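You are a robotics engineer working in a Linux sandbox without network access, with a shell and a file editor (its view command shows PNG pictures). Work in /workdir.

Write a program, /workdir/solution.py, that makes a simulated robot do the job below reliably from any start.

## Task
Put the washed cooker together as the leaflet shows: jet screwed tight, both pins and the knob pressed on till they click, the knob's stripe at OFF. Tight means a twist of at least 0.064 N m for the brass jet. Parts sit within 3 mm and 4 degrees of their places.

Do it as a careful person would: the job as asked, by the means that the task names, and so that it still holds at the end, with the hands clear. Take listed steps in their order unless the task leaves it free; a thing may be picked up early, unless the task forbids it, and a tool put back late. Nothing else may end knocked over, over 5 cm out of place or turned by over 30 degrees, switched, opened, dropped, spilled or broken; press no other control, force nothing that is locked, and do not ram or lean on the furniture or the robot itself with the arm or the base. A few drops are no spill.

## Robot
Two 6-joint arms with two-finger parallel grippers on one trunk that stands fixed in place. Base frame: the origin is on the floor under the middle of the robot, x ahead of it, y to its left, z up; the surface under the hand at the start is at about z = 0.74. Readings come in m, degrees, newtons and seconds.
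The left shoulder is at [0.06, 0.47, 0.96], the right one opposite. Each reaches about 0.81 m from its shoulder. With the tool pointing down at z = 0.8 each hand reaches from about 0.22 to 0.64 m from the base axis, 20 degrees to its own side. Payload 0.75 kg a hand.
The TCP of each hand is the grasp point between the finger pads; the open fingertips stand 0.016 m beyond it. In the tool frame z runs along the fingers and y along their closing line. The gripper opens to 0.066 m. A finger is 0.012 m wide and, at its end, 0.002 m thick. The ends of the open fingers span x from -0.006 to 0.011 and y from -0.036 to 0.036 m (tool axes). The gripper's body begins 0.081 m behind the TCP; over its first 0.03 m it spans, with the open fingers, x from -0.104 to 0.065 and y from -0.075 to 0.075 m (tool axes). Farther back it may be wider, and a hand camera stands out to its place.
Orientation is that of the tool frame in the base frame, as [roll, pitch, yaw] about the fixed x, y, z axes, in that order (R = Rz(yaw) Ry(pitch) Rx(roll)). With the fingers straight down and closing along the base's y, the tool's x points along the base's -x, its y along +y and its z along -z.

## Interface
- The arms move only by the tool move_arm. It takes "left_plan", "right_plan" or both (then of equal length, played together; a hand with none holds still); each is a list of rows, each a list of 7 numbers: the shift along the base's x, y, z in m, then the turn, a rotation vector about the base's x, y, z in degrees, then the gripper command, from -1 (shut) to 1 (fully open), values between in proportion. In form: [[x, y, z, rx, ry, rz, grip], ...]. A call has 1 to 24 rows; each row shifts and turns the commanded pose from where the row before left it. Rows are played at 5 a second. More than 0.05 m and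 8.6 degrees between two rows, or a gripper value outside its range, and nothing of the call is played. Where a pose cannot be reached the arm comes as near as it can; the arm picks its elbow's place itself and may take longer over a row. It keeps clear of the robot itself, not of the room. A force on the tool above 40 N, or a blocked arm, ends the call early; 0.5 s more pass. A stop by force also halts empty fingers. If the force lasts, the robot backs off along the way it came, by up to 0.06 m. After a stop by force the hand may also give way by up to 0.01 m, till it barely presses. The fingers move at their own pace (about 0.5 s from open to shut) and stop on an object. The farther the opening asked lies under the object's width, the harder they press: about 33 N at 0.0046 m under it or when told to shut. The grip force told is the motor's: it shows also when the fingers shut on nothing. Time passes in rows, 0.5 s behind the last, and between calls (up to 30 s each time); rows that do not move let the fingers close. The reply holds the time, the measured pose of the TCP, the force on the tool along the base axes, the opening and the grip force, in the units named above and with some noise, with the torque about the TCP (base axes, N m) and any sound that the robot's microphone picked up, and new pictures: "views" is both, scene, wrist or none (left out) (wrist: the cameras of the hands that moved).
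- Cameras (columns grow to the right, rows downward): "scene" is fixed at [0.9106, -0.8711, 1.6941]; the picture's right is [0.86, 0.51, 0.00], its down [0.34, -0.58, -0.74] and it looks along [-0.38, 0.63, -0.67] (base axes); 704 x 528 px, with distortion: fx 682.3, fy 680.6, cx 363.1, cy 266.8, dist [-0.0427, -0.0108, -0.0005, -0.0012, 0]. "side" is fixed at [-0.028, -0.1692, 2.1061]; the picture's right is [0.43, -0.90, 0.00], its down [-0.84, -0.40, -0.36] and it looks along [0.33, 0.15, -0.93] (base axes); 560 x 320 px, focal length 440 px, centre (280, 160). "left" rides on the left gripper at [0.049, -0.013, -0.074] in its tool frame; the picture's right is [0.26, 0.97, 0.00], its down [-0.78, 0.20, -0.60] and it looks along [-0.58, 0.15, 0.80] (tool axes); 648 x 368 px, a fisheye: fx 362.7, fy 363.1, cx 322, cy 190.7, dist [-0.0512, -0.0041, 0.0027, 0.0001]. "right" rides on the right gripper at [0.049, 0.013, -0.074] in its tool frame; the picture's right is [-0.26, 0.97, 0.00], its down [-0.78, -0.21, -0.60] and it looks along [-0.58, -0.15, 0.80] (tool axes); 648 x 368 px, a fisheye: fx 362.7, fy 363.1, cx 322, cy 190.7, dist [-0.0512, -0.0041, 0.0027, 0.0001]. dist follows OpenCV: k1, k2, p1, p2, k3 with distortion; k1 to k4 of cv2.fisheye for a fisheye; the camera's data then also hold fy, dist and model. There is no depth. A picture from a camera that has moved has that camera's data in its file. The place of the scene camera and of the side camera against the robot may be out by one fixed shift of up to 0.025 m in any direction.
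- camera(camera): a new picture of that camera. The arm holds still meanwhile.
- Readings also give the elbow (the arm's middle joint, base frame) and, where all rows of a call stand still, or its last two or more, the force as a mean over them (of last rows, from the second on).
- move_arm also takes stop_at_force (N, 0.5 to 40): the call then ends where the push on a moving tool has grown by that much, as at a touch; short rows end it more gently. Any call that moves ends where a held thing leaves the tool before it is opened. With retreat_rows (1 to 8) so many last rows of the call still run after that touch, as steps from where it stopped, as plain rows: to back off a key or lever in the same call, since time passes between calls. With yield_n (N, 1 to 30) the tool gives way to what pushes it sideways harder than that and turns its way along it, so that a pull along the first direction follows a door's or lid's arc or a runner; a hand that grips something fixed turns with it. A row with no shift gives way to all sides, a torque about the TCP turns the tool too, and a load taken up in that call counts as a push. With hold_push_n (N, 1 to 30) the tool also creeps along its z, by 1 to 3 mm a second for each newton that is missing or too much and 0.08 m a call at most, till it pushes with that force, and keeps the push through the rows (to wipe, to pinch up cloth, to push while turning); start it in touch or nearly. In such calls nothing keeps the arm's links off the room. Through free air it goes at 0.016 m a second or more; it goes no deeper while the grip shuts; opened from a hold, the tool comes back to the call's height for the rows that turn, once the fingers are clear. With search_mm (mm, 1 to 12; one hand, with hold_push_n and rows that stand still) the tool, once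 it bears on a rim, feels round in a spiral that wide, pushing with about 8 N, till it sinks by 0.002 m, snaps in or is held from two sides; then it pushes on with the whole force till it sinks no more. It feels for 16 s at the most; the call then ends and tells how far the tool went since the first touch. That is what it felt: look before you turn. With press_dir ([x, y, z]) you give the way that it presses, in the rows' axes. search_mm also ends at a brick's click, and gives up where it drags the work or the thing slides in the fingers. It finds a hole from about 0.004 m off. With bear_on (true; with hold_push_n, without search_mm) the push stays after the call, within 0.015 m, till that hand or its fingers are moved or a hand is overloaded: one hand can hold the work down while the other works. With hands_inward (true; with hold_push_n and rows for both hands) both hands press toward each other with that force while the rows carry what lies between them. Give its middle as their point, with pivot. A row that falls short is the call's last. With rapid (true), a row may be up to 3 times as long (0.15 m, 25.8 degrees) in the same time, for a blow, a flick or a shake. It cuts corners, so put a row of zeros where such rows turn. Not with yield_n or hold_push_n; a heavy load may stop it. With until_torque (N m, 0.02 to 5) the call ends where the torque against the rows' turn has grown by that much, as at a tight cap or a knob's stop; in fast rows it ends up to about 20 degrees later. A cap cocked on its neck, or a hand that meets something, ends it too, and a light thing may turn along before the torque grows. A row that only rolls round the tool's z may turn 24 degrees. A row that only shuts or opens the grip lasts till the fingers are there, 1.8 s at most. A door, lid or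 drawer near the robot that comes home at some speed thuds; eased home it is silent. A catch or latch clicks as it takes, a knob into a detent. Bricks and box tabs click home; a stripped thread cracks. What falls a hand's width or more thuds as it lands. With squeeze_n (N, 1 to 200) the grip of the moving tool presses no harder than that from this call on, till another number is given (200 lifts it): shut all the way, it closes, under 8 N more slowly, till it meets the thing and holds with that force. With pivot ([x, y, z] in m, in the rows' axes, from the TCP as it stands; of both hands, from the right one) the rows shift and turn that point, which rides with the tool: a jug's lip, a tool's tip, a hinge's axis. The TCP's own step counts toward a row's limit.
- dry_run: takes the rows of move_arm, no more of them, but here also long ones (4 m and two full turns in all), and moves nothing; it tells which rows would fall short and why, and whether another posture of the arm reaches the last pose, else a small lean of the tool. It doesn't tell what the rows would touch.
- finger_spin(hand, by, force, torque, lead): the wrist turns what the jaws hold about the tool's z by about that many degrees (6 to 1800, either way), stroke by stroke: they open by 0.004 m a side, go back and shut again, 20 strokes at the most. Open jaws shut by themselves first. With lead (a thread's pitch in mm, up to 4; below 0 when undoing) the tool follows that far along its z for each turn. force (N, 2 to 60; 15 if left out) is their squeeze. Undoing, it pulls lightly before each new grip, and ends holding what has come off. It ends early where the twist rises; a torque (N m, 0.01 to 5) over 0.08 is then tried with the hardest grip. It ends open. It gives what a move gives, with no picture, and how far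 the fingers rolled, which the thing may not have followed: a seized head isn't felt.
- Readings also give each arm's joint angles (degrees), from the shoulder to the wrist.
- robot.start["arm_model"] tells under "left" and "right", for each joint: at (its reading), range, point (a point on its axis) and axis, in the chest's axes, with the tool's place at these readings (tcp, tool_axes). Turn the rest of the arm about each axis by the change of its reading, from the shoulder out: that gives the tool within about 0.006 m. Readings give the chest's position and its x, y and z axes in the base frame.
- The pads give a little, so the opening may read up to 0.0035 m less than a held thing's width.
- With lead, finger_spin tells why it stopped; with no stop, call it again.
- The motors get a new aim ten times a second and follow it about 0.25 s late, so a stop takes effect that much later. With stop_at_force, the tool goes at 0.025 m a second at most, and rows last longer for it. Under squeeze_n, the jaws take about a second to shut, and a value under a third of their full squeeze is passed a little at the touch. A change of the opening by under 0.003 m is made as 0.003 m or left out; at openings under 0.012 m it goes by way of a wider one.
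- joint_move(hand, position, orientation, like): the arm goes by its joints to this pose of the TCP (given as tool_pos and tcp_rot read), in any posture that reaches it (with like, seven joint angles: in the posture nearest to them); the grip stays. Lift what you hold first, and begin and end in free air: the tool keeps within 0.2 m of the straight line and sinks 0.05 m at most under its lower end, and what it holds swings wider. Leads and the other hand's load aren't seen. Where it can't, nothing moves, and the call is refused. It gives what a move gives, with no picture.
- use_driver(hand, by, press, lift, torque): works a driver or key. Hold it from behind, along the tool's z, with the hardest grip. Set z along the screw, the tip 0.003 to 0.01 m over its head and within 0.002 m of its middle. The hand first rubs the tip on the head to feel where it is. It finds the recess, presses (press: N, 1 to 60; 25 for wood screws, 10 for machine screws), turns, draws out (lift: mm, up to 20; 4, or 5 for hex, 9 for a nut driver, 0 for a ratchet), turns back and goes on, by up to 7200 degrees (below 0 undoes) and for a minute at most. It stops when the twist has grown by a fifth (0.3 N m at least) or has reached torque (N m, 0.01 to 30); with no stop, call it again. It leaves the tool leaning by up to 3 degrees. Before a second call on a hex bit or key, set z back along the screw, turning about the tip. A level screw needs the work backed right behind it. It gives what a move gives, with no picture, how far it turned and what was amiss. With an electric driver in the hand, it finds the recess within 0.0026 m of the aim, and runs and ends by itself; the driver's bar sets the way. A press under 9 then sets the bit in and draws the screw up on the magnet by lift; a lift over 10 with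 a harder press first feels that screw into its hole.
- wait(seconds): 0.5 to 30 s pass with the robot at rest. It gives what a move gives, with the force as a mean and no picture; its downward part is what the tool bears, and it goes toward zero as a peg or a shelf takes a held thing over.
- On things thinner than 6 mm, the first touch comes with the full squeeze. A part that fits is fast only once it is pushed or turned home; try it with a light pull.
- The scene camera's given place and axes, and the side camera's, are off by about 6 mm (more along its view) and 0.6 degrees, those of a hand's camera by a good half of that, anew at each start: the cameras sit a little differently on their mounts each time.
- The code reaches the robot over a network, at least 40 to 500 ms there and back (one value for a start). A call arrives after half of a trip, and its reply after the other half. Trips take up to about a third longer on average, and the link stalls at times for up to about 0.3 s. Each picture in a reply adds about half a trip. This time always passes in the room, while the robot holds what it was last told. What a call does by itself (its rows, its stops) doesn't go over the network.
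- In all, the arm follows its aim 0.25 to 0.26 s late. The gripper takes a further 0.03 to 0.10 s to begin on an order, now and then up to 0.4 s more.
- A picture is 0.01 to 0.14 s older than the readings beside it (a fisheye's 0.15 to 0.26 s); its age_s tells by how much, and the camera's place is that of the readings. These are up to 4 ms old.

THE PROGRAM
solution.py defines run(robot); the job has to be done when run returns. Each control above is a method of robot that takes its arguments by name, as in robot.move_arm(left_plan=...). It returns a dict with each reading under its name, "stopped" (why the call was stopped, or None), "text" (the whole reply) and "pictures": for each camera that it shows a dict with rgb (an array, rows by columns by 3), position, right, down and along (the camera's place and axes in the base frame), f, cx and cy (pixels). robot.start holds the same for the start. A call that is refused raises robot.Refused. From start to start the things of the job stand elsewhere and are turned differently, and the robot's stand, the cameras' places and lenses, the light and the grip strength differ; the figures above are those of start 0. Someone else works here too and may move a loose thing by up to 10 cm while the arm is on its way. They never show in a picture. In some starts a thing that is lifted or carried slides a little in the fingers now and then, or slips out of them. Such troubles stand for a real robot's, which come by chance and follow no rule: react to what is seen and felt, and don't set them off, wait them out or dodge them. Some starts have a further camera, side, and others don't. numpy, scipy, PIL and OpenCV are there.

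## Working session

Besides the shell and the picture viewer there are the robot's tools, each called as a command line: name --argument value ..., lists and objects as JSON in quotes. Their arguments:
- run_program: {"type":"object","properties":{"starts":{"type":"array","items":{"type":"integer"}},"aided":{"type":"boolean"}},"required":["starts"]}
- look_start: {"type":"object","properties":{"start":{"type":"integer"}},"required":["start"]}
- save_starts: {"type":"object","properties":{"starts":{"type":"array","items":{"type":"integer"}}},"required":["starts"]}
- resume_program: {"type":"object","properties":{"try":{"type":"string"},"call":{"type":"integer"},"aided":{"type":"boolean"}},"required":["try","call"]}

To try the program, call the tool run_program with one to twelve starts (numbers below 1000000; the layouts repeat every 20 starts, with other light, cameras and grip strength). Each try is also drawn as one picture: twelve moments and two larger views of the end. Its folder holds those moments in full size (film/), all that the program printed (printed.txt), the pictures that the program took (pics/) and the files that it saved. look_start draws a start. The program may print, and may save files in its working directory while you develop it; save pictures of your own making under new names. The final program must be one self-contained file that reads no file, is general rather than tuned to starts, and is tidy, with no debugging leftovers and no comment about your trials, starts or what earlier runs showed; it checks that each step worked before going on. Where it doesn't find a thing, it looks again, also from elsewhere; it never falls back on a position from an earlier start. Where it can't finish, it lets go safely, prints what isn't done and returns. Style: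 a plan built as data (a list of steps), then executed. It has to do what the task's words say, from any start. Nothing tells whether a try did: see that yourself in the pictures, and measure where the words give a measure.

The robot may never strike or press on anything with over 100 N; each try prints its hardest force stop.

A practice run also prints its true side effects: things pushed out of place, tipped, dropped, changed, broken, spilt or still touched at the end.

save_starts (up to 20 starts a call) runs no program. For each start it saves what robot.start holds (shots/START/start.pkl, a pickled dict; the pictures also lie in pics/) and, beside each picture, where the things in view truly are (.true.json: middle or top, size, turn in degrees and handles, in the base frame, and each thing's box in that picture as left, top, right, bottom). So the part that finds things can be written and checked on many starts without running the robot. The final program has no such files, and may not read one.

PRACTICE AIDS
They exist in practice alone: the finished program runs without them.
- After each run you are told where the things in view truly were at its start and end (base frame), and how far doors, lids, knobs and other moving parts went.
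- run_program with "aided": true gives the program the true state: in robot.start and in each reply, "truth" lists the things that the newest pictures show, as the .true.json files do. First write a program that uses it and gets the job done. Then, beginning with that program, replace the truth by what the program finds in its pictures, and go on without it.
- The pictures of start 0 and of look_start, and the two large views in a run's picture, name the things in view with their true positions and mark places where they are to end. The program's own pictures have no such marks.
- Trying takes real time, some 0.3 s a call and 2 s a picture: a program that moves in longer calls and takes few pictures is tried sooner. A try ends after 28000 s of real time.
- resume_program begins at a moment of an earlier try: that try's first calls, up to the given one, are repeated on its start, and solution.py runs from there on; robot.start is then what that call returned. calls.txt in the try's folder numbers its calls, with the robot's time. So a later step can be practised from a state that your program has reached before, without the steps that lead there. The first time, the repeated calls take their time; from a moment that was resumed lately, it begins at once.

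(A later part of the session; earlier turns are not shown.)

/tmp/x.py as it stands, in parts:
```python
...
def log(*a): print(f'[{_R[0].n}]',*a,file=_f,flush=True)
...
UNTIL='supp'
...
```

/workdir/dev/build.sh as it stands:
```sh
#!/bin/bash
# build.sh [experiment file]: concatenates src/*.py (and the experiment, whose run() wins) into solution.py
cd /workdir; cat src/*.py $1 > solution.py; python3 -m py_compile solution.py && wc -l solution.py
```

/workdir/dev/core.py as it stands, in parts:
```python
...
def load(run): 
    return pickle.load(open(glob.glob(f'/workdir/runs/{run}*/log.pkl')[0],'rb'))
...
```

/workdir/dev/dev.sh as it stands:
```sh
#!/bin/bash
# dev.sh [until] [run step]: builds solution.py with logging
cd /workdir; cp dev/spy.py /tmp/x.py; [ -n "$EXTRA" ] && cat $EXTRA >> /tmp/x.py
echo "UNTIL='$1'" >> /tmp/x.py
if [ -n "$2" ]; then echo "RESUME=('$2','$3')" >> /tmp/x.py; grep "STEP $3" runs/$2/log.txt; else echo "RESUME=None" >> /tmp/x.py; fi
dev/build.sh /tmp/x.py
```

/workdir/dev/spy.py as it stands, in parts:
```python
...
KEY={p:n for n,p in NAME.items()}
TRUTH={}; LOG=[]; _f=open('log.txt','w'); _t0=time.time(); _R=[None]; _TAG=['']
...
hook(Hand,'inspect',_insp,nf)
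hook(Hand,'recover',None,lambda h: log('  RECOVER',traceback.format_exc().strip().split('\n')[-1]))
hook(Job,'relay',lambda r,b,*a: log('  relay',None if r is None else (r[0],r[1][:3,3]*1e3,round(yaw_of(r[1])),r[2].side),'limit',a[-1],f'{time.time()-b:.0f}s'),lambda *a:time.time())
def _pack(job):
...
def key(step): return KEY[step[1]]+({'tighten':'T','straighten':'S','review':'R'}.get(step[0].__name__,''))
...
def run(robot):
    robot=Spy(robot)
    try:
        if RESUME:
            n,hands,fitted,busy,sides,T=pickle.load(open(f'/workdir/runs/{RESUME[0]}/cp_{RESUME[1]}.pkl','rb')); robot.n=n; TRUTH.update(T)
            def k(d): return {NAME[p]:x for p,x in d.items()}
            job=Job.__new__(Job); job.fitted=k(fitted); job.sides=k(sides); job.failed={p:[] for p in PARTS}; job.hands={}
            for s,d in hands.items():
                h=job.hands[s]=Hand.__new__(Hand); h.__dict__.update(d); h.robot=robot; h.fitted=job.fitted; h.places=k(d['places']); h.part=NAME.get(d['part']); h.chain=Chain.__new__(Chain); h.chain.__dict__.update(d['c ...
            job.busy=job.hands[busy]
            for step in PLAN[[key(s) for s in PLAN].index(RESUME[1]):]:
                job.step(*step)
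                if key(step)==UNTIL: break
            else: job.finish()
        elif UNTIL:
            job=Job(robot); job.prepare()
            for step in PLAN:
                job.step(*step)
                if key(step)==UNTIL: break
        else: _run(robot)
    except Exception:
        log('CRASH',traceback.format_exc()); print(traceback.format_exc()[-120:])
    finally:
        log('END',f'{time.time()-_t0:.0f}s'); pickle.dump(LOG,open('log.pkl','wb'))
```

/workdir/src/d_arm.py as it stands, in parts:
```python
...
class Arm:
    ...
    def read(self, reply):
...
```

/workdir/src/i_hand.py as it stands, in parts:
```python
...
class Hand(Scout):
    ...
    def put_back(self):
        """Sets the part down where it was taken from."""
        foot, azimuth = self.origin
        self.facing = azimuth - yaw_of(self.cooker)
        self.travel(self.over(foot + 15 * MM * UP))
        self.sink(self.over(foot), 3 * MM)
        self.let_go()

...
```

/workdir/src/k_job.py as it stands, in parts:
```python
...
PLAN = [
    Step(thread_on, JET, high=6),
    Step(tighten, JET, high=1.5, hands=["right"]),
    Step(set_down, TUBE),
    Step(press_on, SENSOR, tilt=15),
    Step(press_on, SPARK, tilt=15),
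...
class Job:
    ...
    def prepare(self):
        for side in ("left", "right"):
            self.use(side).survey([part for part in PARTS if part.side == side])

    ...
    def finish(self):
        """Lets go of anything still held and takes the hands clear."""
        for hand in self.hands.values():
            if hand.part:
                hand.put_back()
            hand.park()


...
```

run_program --starts '[3,4,18]' --aided true

```text
start 3: the program ran to its end; ended at 480 s after 273 calls; force stops 0; side effects: none; picture: runs/036_start3/film.png
truly, at the start (base frame, m): spare cooker body middle [0.45, -0.029, 0.785], turned -88.0 degrees; mixing tube middle [0.574, -0.439, 0.761], turned -129.0 degrees; burner head middle [0.337, -0.257, 0.755], turned -88.0 degrees; brass burner crown middle [0.34, -0.359, 0.754], turned -88.0 degrees; burner cap middle [0.396, -0.442, 0.751], turned -88.0 degrees; drip ring middle [0.508, -0.301, 0.753], turned -88.0 degrees; spare pan support middle [0.498, 0.29, 0.774], turned 12.0 degrees; knob collar middle [0.325, 0.351, 0.748], turned -20.0 degrees; brass jet middle [0.481, -0.441, 0.754], turned 92.0 degrees; spare cooker knob middle [0.337, 0.287, 0.756], turned -88.0 degrees; spark pin middle [0.341, 0.178, 0.765], turned 92.0 degrees; flame sensor middle [0.339, 0.218, 0.765], turned 92.0 degrees; pin block middle [0.34, 0.198, 0.75], turned -88.0 degrees; pan support tray middle [0.456, 0.277, 0.747], turned -88.0 degrees; burner tray middle [0.448, -0.339, 0.747], turned -88.0 degrees
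truly, at the end (base frame, m): spare cooker body middle [0.45, -0.029, 0.785], turned -88.0 degrees; mixing tube middle [0.574, -0.439, 0.761], turned -129.0 degrees; burner head middle [0.337, -0.257, 0.755], turned -88.0 degrees; brass burner crown middle [0.34, -0.359, 0.754], turned -88.0 degrees; burner cap middle [0.396, -0.442, 0.751], turned -88.0 degrees; drip ring middle [0.475, -0.028, 0.819], turned -61.0 degrees; spare pan support middle [0.476, -0.03, 0.84], turned -89.0 degrees; knob collar middle [0.325, 0.351, 0.748], turned -20.0 degrees; brass jet middle [0.481, -0.441, 0.754], turned 92.0 degrees; spare cooker knob middle [0.337, 0.287, 0.756], turned -88.0 degrees; spark pin middle [0.341, 0.178, 0.765], turned 92.0 degrees; flame sensor middle [0.339, 0.218, 0.765], turned 92.0 degrees; burner tray middle [0.448, -0.339, 0.747], turned -88.0 degrees; pin block middle [0.34, 0.198, 0.75], turned -88.0 degrees; pan support tray middle [0.456, 0.277, 0.747], turned -88.0 degrees; cooker leaflet middle [0.768, 0.042, 0.873], turned -94.0 degrees

start 4: the program ran to its end; ended at 531 s after 273 calls; force stops 0; side effects: none; picture: runs/036_start4/film.png
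truly, at the start (base frame, m): spare cooker body middle [0.48, 0.024, 0.785], turned -88.0 degrees; mixing tube middle [0.626, -0.377, 0.761], turned -90.0 degrees; burner head middle [0.408, -0.188, 0.755], turned -90.0 degrees; brass burner crown middle [0.408, -0.29, 0.754], turned -90.0 degrees; burner cap middle [0.461, -0.375, 0.751], turned -90.0 degrees; drip ring middle [0.578, -0.238, 0.753], turned -90.0 degrees; spare pan support middle [0.565, 0.314, 0.774], turned -90.0 degrees; knob collar middle [0.398, 0.414, 0.748], turned 69.0 degrees; brass jet middle [0.546, -0.377, 0.754], turned 90.0 degrees; spare cooker knob middle [0.393, 0.328, 0.756], turned -90.0 degrees; spark pin middle [0.393, 0.219, 0.765], turned 90.0 degrees; flame sensor middle [0.393, 0.259, 0.765], turned 90.0 degrees; pin block middle [0.393, 0.239, 0.75], turned -90.0 degrees; pan support tray middle [0.511, 0.314, 0.747], turned -90.0 degrees; burner tray middle [0.516, -0.274, 0.747], turned -90.0 degrees
truly, at the end (base frame, m): spare cooker body middle [0.48, 0.024, 0.785], turned -88.0 degrees; mixing tube middle [0.626, -0.377, 0.761], turned -90.0 degrees; burner head middle [0.408, -0.188, 0.755], turned -90.0 degrees; brass burner crown middle [0.408, -0.29, 0.754], turned -90.0 degrees; burner cap middle [0.461, -0.375, 0.751], turned -90.0 degrees; drip ring middle [0.505, 0.024, 0.819], turned -80.0 degrees; spare pan support middle [0.504, 0.024, 0.84], turned -179.0 degrees; knob collar middle [0.399, 0.414, 0.748], turned 69.0 degrees; brass jet middle [0.546, -0.377, 0.754], turned 90.0 degrees; spare cooker knob middle [0.393, 0.328, 0.756], turned -90.0 degrees; spark pin middle [0.393, 0.219, 0.765], turned 90.0 degrees; flame sensor middle [0.393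, 0.259, 0.765], turned 90.0 degrees; pin block middle [0.393, 0.239, 0.75], turned -90.0 degrees; burner tray middle [0.516, -0.274, 0.747], turned -90.0 degrees; pan support tray middle [0.511, 0.314, 0.747], turned -90.0 degrees; cooker leaflet middle [0.809, 0.094, 0.873], turned -86.0 degrees

start 18: the program ran to its end; ended at 482 s after 251 calls; force stops 0; side effects: none; picture: runs/036_start18/film.png
truly, at the start (base frame, m): spare cooker body middle [0.477, 0.028, 0.785], turned -3.0 degrees; mixing tube middle [0.57, -0.383, 0.761], turned -90.0 degrees; burner head middle [0.352, -0.194, 0.755], turned -90.0 degrees; brass burner crown middle [0.352, -0.296, 0.754], turned -90.0 degrees; burner cap middle [0.405, -0.381, 0.751], turned -90.0 degrees; drip ring middle [0.522, -0.244, 0.753], turned -90.0 degrees; spare pan support middle [0.5, 0.356, 0.774], turned -85.0 degrees; knob collar middle [0.327, 0.435, 0.748], turned -68.0 degrees; brass jet middle [0.49, -0.383, 0.754], turned 90.0 degrees; spare cooker knob middle [0.359, 0.338, 0.756], turned -4.0 degrees; spark pin middle [0.338, 0.245, 0.765], turned 95.0 degrees; flame sensor middle [0.334, 0.285, 0.765], turned 95.0 degrees; burner tray middle [0.46, -0.28, 0.747], turned -90.0 degrees; pin block middle [0.336, 0.265, 0.75], turned -85.0 degrees; pan support tray middle [0.446, 0.351, 0.747], turned -85.0 degrees
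truly, at the end (base frame, m): spare cooker body middle [0.477, 0.028, 0.785], turned -3.0 degrees; mixing tube middle [0.57, -0.383, 0.761], turned -90.0 degrees; burner head middle [0.352, -0.194, 0.755], turned -90.0 degrees; brass burner crown middle [0.352, -0.296, 0.754], turned -90.0 degrees; burner cap middle [0.405, -0.381, 0.751], turned -90.0 degrees; drip ring middle [0.5, -0.177, 0.791], turned -75.0 degrees; spare pan support middle [0.5, 0.356, 0.774], turned -85.0 degrees; knob collar middle [0.327, 0.435, 0.748], turned -68.0 degrees; brass jet middle [0.49, -0.383, 0.754], turned 90.0 degrees; spare cooker knob middle [0.359, 0.338, 0.756], turned -4.0 degrees; spark pin middle [0.338, 0.245, 0.765], turned 95.0 degrees; flame sensor middle [0.334, 0.285, 0.765], turned 95.0 degrees; pin block middle [0.336, 0.265, 0.75], turned -85.0 degrees; pan support tray middle [0.446, 0.351, 0.747], turned -85.0 degrees; burner tray middle [0.46, -0.28, 0.747], turned -90.0 degrees; cooker leaflet middle [0.751, -0.025, 0.873], turned -94.0 degrees
drip ring: stopped in row 8 (right hand): the held thing left the tool; the commanded pose is now the measured one
drip ring: the drip ring is not to be seen
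drip ring: the drip ring is not to be seen
drip ring: the drip ring is not to be seen
drip ring: the drip ring is not to be seen
in step
    raise Setback(f"the {part.name} could not be fitted")
<run_path>.Setback: the drip ring could not be fitted
```

```bash
cd /workdir; for s in 3 4; do grep -A400 "STEP supp" runs/036_start$s/log.txt | grep "pick\|BIAS\|RESULT\|   at\|inspect\|STOP" | cut -c1-170 | grep -v "at (3, 3" ; done; sed -n '/STEP ring/,$p' runs/036_start18/log.txt | cut -c1-170 | head -24
```

```text
[136]   pick lean 21 azimuth 12 radial -23 facing -88 radial -51
[158] BIAS (0, 0) T-seat [ 1.1 -4.9 26.5] yaw 0 Ttilt 3 ring T-seat [-0.7  0.2  0.5] yaw 27 Ttilt 0
[160]     at (-2.5, 3, 6) [-1.3 -1.8 13.8] [14.5, -15.3, -3.6] T-seat [-0.7 -1.8  1.5] yaw -1 Ttilt 6 ring [-0.7  0.2  0.5] 
[161]     at (-2.5, -7, 0) [-1.9 -1.2  5. ] [12.3, -12.3, -4.9] T-seat [-0.6  2.2  2.5] yaw -1 Ttilt 1 ring [-0.7  0.2  0.5] 
[163] RESULT (0, 0) 2.0 T-seat [ 1.3 -0.9  0.5] yaw -1 Ttilt 0
[169] BIAS (2, 0) T-seat [ 0.1 -5.9 23.5] yaw -1 Ttilt 4 ring T-seat [-0.7  0.2  0.5] yaw 27 Ttilt 0
[171]     at (-2.5, 3, 6) [-0.2 -1.7 13.8] [13.3, -14.2, -3.8] T-seat [-0.8 -2.8  0.5] yaw -1 Ttilt 6 ring [-0.7  0.2  0.5] 
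[172]     at (-2.5, -7, 0) [-1.2 -1.6  3.8] [11.6, -12.0, -4.7] T-seat [-0.6  1.2  0.5] yaw -1 Ttilt 1 ring [-0.7  0.2  0.5] 
[174] RESULT (2, 0) 1.6 T-seat [ 1.2 -1.9  0.5] yaw -1 Ttilt 0
[180] BIAS (-2, 0) T-seat [ 1.2 -3.9 20.5] yaw -1 Ttilt 6 ring T-seat [-0.7  0.2  0.5] yaw 27 Ttilt 0
[182]     at (-2.5, 3, 6) [-0.8 -1.5 14.8] [15.2, -16.5, -3.4] T-seat [-0.7 -1.8  1.5] yaw -1 Ttilt 6 ring [-0.7  0.2  0.5] 
[183]     at (-2.5, -7, 0) [-1.3 -1.5  7.6] [12.4, -13.0, -5.1] T-seat [-0.6  1.2  5.5] yaw -1 Ttilt 0 ring [-0.7  0.2  0.5] 
[186] RESULT (-2, 0) 1.8 T-seat [ 0.2 -1.9  0.5] yaw -1 Ttilt 0
[196] BIAS (0, 2) T-seat [ 1.1 -5.9 20.5] yaw -1 Ttilt 6 ring T-seat [-0.7  0.2  0.5] yaw 26 Ttilt 0
[198]     at (-2.5, 3, 6) [-0.9 -1.  14.3] [15.2, -16.3, -4.4] T-seat [-0.7 -1.8  0.5] yaw -1 Ttilt 6 ring [-0.7  0.2  0.5] 
[199]     at (-2.5, -7, 0) [-1.5 -1.4  6. ] [11.0, -12.2, -4.4] T-seat [-0.6  1.2  1.5] yaw -1 Ttilt 1 ring [-0.7  0.2  0.5] 
[202] RESULT (0, 2) 1.7 T-seat [ 0.3 -0.9  0.5] yaw -1 Ttilt 0
[208] BIAS (0, -2) T-seat [-1.9 -4.8 19.5] yaw -1 Ttilt 6 ring T-seat [-0.7  0.2  0.5] yaw 27 Ttilt 0
[210]     at (-2.5, 3, 6) [-0.8 -2.5 15.1] [16.4, -17.0, -5.8] T-seat [-1.7 -1.8  2.5] yaw -1 Ttilt 6 ring [-0.7  0.2  0.5] 
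[211]     at (-2.5, -7, 0) [-1.2 -2.3  8.5] [13.1, -11.8, -4.9] T-seat [-1.6  1.2  6.5] yaw -1 Ttilt 0 ring [-0.7  0.2  0.5] 
[214] RESULT (0, -2) 1.7 T-seat [ 1.3 -0.9  0.5] yaw -1 Ttilt 0
[223] BIAS (1.5, 1.5) T-seat [ 2.  -7.9 22.5] yaw -1 Ttilt 6 ring T-seat [-0.7  0.2  0.5] yaw 27 Ttilt 0
[225]     at (-2.5, 3, 6) [-0.  -1.4 14.2] [13.4, -13.7, -3.5] T-seat [-0.8 -2.8 -0.5] yaw -1 Ttilt 7 ring [-0.7  0.2  0.5] 
[226]     at (-2.5, -7, 0) [-0.7 -1.2  5.4] [11.0, -11.3, -4.8] T-seat [-0.7  0.2  0.5] yaw -1 Ttilt 1 ring [-0.7  0.2  0.5] 
[228] RESULT (1.5, 1.5) 1.8 T-seat [ 1.2 -1.9  0.5] yaw -1 Ttilt 0
[234] BIAS (1.5, -1.5) T-seat [-1.  -7.8 20.5] yaw -1 Ttilt 6 ring T-seat [-0.7  0.2  0.5] yaw 27 Ttilt 0
[236]     at (-2.5, 3, 6) [-0.7 -2.  15.9] [13.6, -14.4, -4.0] T-seat [-1.8 -2.8  1.5] yaw -1 Ttilt 6 ring [-0.7  0.2  0.5] 
[237]     at (-2.5, -7, 0) [-0.9 -1.9  6.5] [9.8, -10.1, -5.1] T-seat [-1.6  1.2  3.5] yaw -1 Ttilt 1 ring [-0.7  0.2  0.5] 
[240] RESULT (1.5, -1.5) 1.6 T-seat [ 1.2 -1.9  0.5] yaw -1 Ttilt 0
[246] BIAS (0, 0) T-seat [ 1.1 -4.9 21.5] yaw 0 Ttilt 6 ring T-seat [-0.7 -0.8  0.5] yaw 27 Ttilt 0
[248]     at (-2.5, 3, 6) [-0.4 -2.1 15.2] [15.0, -12.5, -4.5] T-seat [-0.8 -2.8  1.5] yaw -1 Ttilt 6 ring [-0.7  0.2  0.5] 
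[249]     at (-2.5, -7, 0) [-1.  -1.7  7. ] [11.3, -12.0, -4.8] T-seat [-0.6  1.2  3.5] yaw -1 Ttilt 1 ring [-0.7  0.2  0.5] 
[252] RESULT (0, 0) 1.7 T-seat [ 1.3 -0.9  0.5] yaw -1 Ttilt 0
[273]   inspect [ 0.7 -1.4  0.3] [-0.3 -0.  -0.6] 701/0.77 cooker 430/0.75 431/0. | T-seat [ 1.2 -1.9  0.5] yaw -1 Ttilt 0
[136]   pick lean 15 azimuth 0 radial -17 facing -88 radial -45
[159] BIAS (0, 0) T-seat [ 0.1 -5.9 21.5] yaw -90 Ttilt 6 ring T-seat [-0.7  0.2  0.5] yaw 9 Ttilt 0
[161]     at (-2.5, 3, 6) [-1.3 -0.4 14.9] [16.6, -14.2, -2.1] T-seat [-0.7 -1.8  2.5] yaw -91 Ttilt 6 ring [-0.7  0.2  0.5] 
[162]     at (-2.5, -7, 0) [-2.   0.3  5.8] [10.8, -9.7, -5.4] T-seat [0.4 2.1 3.5] yaw -91 Ttilt 0 ring [-0.6  1.2  0.5] 
[165] RESULT (0, 0) 1.5 T-seat [0.3 0.1 0.5] yaw -91 Ttilt 0
[171] BIAS (2, 0) T-seat [ 0.1 -6.9 20.5] yaw -90 Ttilt 6 ring T-seat [-0.6  1.2  0.5] yaw 9 Ttilt 0
[173]     at (-2.5, 3, 6) [-0.7  0.6 15.8] [15.9, -14.0, -2.7] T-seat [ 0.2 -1.9  1.5] yaw -90 Ttilt 7 ring [-0.6  1.2  0.5] 
[174]     at (-2.5, -7, 0) [-1.4 -0.   5.4] [13.0, -12.0, -4.4] T-seat [0.4 2.1 0.5] yaw -90 Ttilt 1 ring [-0.6  1.2  0.5] 
[176] RESULT (2, 0) 1.7 T-seat [ 2.3 -0.9  0.5] yaw -90 Ttilt 0
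[182] BIAS (-2, 0) T-seat [ 0.2 -2.9 19.5] yaw -90 Ttilt 6 ring T-seat [0.4 1.1 0.5] yaw 9 Ttilt 0
[184]     at (-2.5, 3, 6) [-1.  -0.9 16.6] [15.9, -15.0, -3.5] T-seat [-0.7 -0.8  3.5] yaw -90 Ttilt 6 ring [-0.6  1.2  0.5] 
[185]     at (-2.5, -7, 0) [-1.5 -1.2  7.4] [13.4, -11.4, -4.2] T-seat [-0.6  2.2  4.5] yaw -90 Ttilt 1 ring [-0.6  1.2  0.5] 
[188] RESULT (-2, 0) 2.0 T-seat [2.3 0.1 0.5] yaw -90 Ttilt 0
[194] BIAS (0, 2) T-seat [ 3.1 -5.  20.5] yaw -90 Ttilt 6 ring T-seat [0.4 1.1 0.5] yaw 9 Ttilt 0
[196]     at (-2.5, 3, 6) [-1.5  0.9 14.7] [15.2, -14.6, -3.5] T-seat [ 1.3 -0.9  1.5] yaw -90 Ttilt 6 ring [0.4 1.1 0.5] yaw
[197]     at (-2.5, -7, 0) [-1.5  1.3  5.4] [14.3, -11.5, -4.2] T-seat [1.4 2.1 2.5] yaw -90 Ttilt 1 ring [0.4 1.1 0.5] yaw
[199] RESULT (0, 2) 1.8 T-seat [ 1.3 -0.9  0.5] yaw -91 Ttilt 0
[205] BIAS (0, -2) T-seat [-1.9 -4.8 18.5] yaw -90 Ttilt 7 ring T-seat [0.4 1.1 0.5] yaw 9 Ttilt 0
[207]     at (-2.5, 3, 6) [-1.1 -2.1 15.1] [16.9, -15.0, -4.5] T-seat [-1.7 -1.8  1.5] yaw -90 Ttilt 7 ring [-0.6  1.2  0.5] 
[208]     at (-2.5, -7, 0) [-1.7 -1.8  8.4] [12.7, -9.9, -3.0] T-seat [-0.6  2.2  4.5] yaw -90 Ttilt 1 ring [-0.6  1.2  0.5] 
[211] RESULT (0, -2) 2.0 T-seat [ 2.2 -1.9  0.5] yaw -91 Ttilt 0
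[222] BIAS (1.5, 1.5) T-seat [ 2.1 -6.9 21.5] yaw -90 Ttilt 6 ring T-seat [0.3 0.1 0.5] yaw 9 Ttilt 0
[224]     at (-2.5, 3, 6) [-0.9  0.9 16. ] [14.8, -13.8, -2.8] T-seat [ 1.2 -1.9  1.5] yaw -91 Ttilt 7 ring [0.4 1.1 0.5] yaw
[225]     at (-2.5, -7, 0) [-1.3  1.4  7.2] [14.7, -10.7, -4.4] T-seat [2.4 1.1 3.5] yaw -91 Ttilt 1 ring [0.4 1.1 0.5] yaw
[228] RESULT (1.5, 1.5) 1.6 T-seat [1.3 0.1 0.5] yaw -91 Ttilt 0
[236] BIAS (1.5, -1.5) T-seat [-1.9 -5.8 19.5] yaw -90 Ttilt 7 ring T-seat [0.4 1.1 0.5] yaw 9 Ttilt 0
[238]     at (-2.5, 3, 6) [-0.7 -1.7 15.5] [15.9, -14.1, -4.0] T-seat [-1.7 -1.8  0.5] yaw -90 Ttilt 7 ring [-0.6  1.2  0.5] 
[239]     at (-2.5, -7, 0) [-1.  -2.2  8.2] [13.8, -11.8, -3.7] T-seat [-1.6  1.2  4.5] yaw -90 Ttilt 1 ring [-0.6  1.2  0.5] 
[242] RESULT (1.5, -1.5) 1.4 T-seat [ 0.3 -0.9  0.5] yaw -90 Ttilt 0
[248] BIAS (0, 0) T-seat [-0.9 -5.8 19.5] yaw -90 Ttilt 7 ring T-seat [-0.6  1.2  0.5] yaw 9 Ttilt 0
[250]     at (-2.5, 3, 6) [-1.4 -1.5 16. ] [16.7, -15.4, -3.7] T-seat [-1.7 -1.8  1.5] yaw -91 Ttilt 7 ring [-0.6  1.2  0.5] 
[251]     at (-2.5, -7, 0) [-1.8 -1.   6.3] [13.5, -10.8, -4.9] T-seat [-0.6  2.2  1.5] yaw -91 Ttilt 1 ring [-0.6  1.2  0.5] 
[254] RESULT (0, 0) 1.6 T-seat [ 0.2 -1.9  0.5] yaw -91 Ttilt 0
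[273]   inspect [-0.5 -1.   0.2] [-0.1  0.  -0.7] 739/0.75 cooker 381/0.62 412/0. | T-seat [-0.7 -0.8  0.5] yaw -91 Ttilt 0
[86] STEP ring 214s
[89]   found right [ 521.5 -248.7  743. ] T-err [ 0.6  0.5 -1. ] Ttilt 0 looks 1
[89]   pick lean 12 azimuth 36 radial 26 facing 98 radial 51
[93]   settle 3 [ 0.2  0.2 -1.   0.2 -0.  -0.1]
[99]   sink [ 0.9 -0.2  1.1 -0.1 -0.1 -0.9] F [-4.1, -3.5, 4.1] 72/0.62 242/0.69
[106]   held [-6.5 -0.3  0.7 -0.5  0.1 -3.5] 30/0.40 15/0.16 19/0.20 21 open 1.8 T-err [-1.2 -1.7  0.5] Ttilt 0
[107]    STOP stopped in row 8 (right hand): the held thing left the tool; the commanded pose 
[107]   RECOVER <run_path>.Setback: stopped in row 8 (right hand): the held thing left the tool; the commanded pose is now the measured one
[149]   RECOVER <run_path>.Setback: the drip ring is not to be seen
[182]   RECOVER <run_path>.Setback: the drip ring is not to be seen
[215]   RECOVER <run_path>.Setback: the drip ring is not to be seen
[248]   RECOVER <run_path>.Setback: the drip ring is not to be seen
[251] CRASH Traceback (most recent call last):
  File "solution.py", line 1712, in run
    job.step(*step)
    ~~~~~~~~^^^^^^^
  File "solution.py", line 1643, in new
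    r=old(*a,**k)
  File "solution.py", line 1582, in step
    raise Setback(f"the {part.name} could not be fitted")
<run_path>.Setback: the drip ring could not be fitted

[251] END 514s
```

View /workdir/runs/036_start18/film.png

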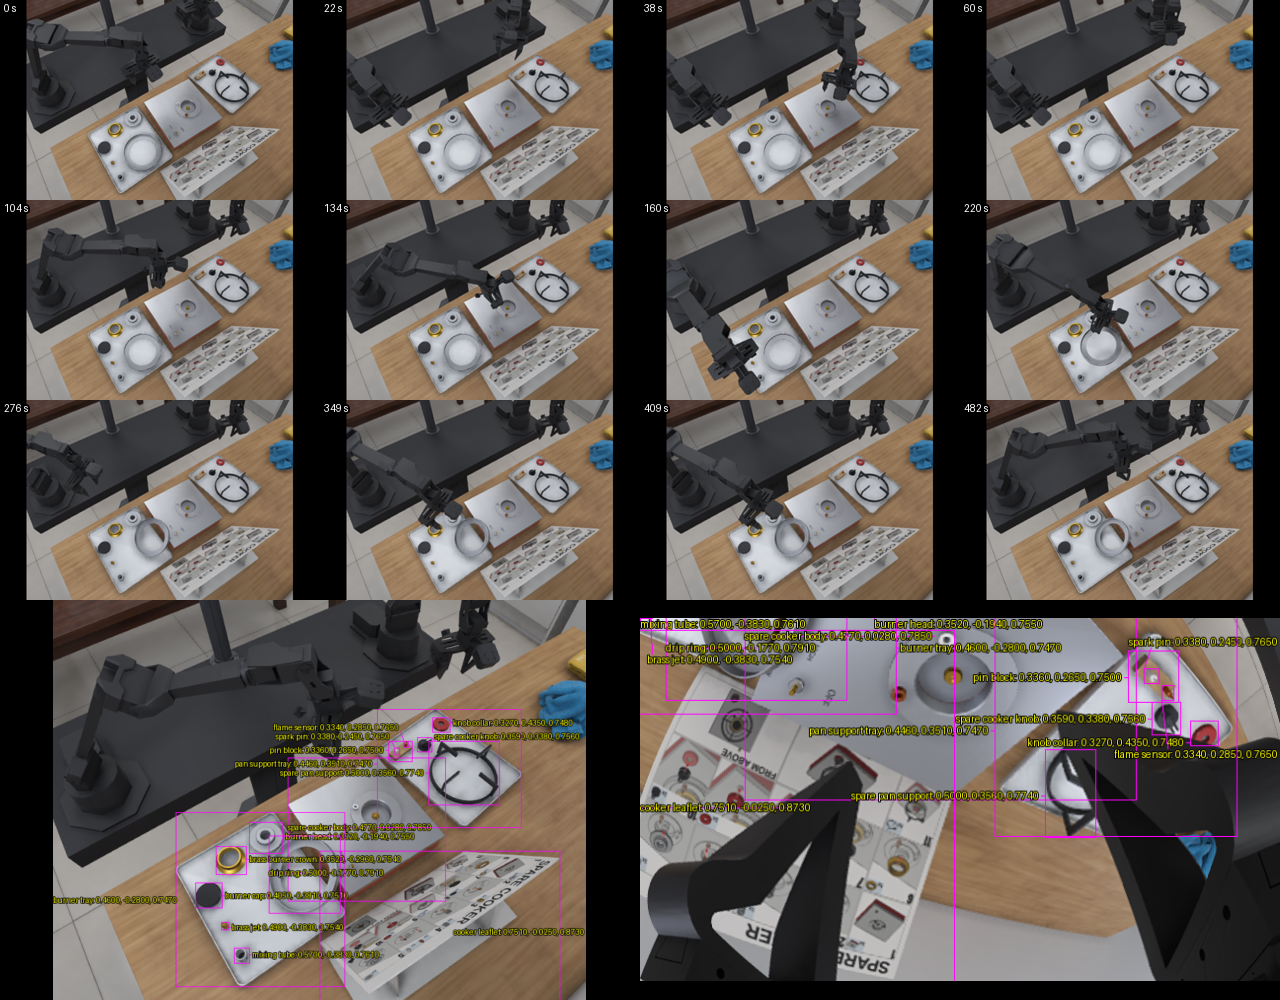

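```bash
cd /workdir/dev
grep "at (3, 3" ../runs/036_start3/log.txt | head -3 | cut -c1-150
cat > /tmp/v.py <<'E'
import pickle, numpy as np, cv2
L=pickle.load(open('/workdir/runs/036_start18/log.pkl','rb'))
sel=[l for l in L if 90<l['n']<115]
print([(l['n'],l['tag']) for l in sel])
ims=[l['pic']['rgb'] for l in sel][:4]
while len(ims)<4: ims.append(ims[0]*0)
cv2.imwrite('/tmp/a.png',np.vstack([np.hstack(ims[:2]),np.hstack(ims[2:])])[...,::-1])
print(sel[-1]['truth']['ring'])
E
python3 - < /tmp/v.py; sed -n 104,110p ../runs/036_start18/calls.txt | cut -c1-200
```

```text
[159]     at (3, 3, 6) [ 2.3 -0.7 22.1] [-8.3, 8.7, -3.6] T-seat [ 0.1 -4.9 10.5] yaw 0 Ttilt 6 ring [-0.7  0.2  0.5] 
[170]     at (3, 3, 6) [ 4.6 -1.5 21.8] [-9.0, 9.9, -2.0] T-seat [-1.  -7.8  8.5] yaw -1 Ttilt 6 ring [-0.7  0.2  0.5] 
[181]     at (3, 3, 6) [ 1.1 -0.2 20.9] [1.7, -1.7, -0.5] T-seat [ 0.2 -3.9  8.5] yaw -1 Ttilt 6 ring [-0.7  0.2  0.5] 
[(94, 'pick'), (106, 'pick'), (113, 'find')]
{'name': 'drip ring', 'centre': [0.5, -0.177, 0.791], 'size': [0.174, 0.174, 0.018], 'yaw': -75.0, 'tilt': 27, 'foot_top_z': [0.734, 0.849]}
104 220.0 s move_arm
105 221.1 s move_arm
106 221.5 s camera
107 225.0 s move_arm
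108 226.3 s move_arm
109 228.0 s move_arm
110 229.1 s move_arm
```

View /tmp/a.png

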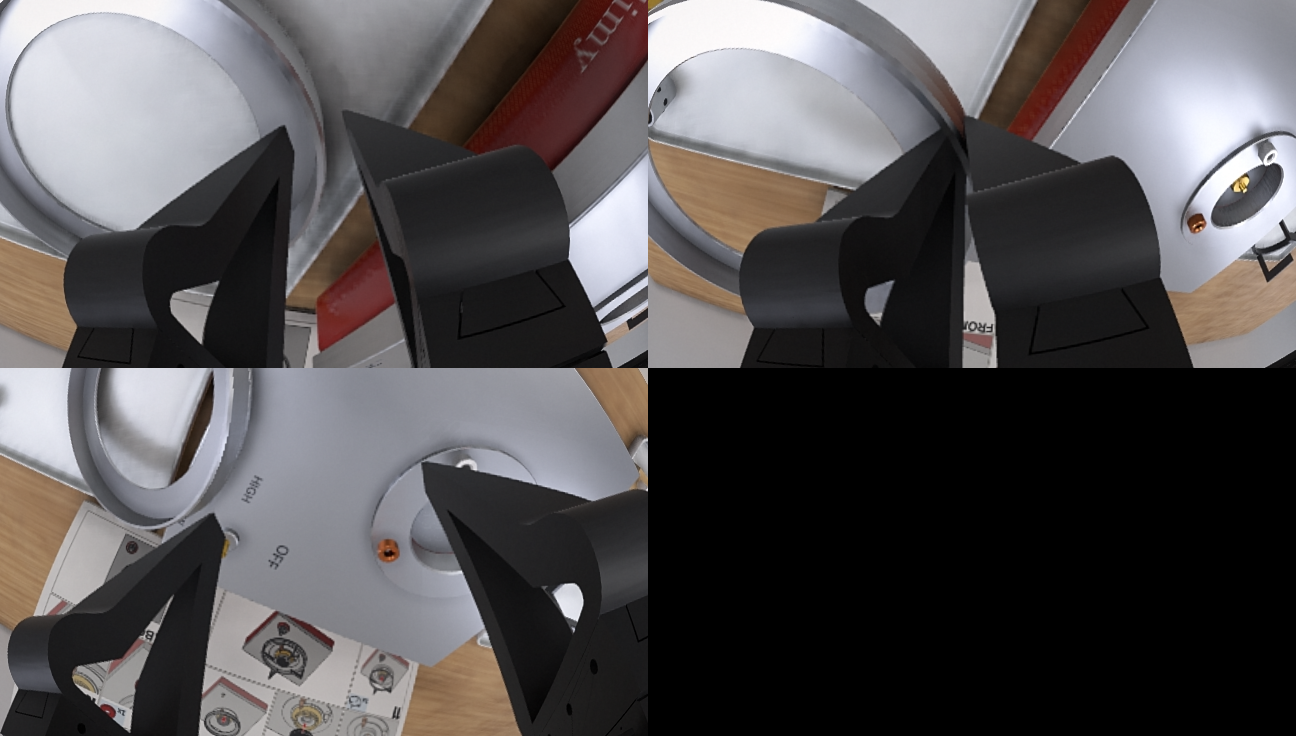

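```bash
cd /workdir/dev; cat > /tmp/v.py <<'E'
s=open('/workdir/dev/spy.py').read()
s=s.replace('''            job=Job(robot); job.prepare()
            for step in PLAN:
                job.step(*step)
                if key(step)==UNTIL: break
''','''            job=Job(robot); job.prepare()
            for step in PLAN:
                try: job.step(*step)
                except Setback as e:
                    log('FAILED',key(step),e)
                    if job.busy.part: job.busy.put_back()
                if key(step)==UNTIL: break
            job.finish()
''')
s=s.replace("log('  RECOVER',traceback.format_exc().strip().split('\\n')[-1]))","log('  RECOVER',traceback.format_exc().strip().split('\\n')[-1][19:110],TRUTH.get(KEY.get(h.part)) if 'left the tool' in h.reply['text'] else ''))")
open('/workdir/dev/spy.py','w').write(s)
E
python3 - < /tmp/v.py; grep -c FAILED spy.py
cat > /tmp/e37.py <<'E'

ATTEMPTS = 3
E
cd ..; EXTRA=/tmp/e37.py dev/dev.sh supp
```

```text
1
1726 solution.py
```

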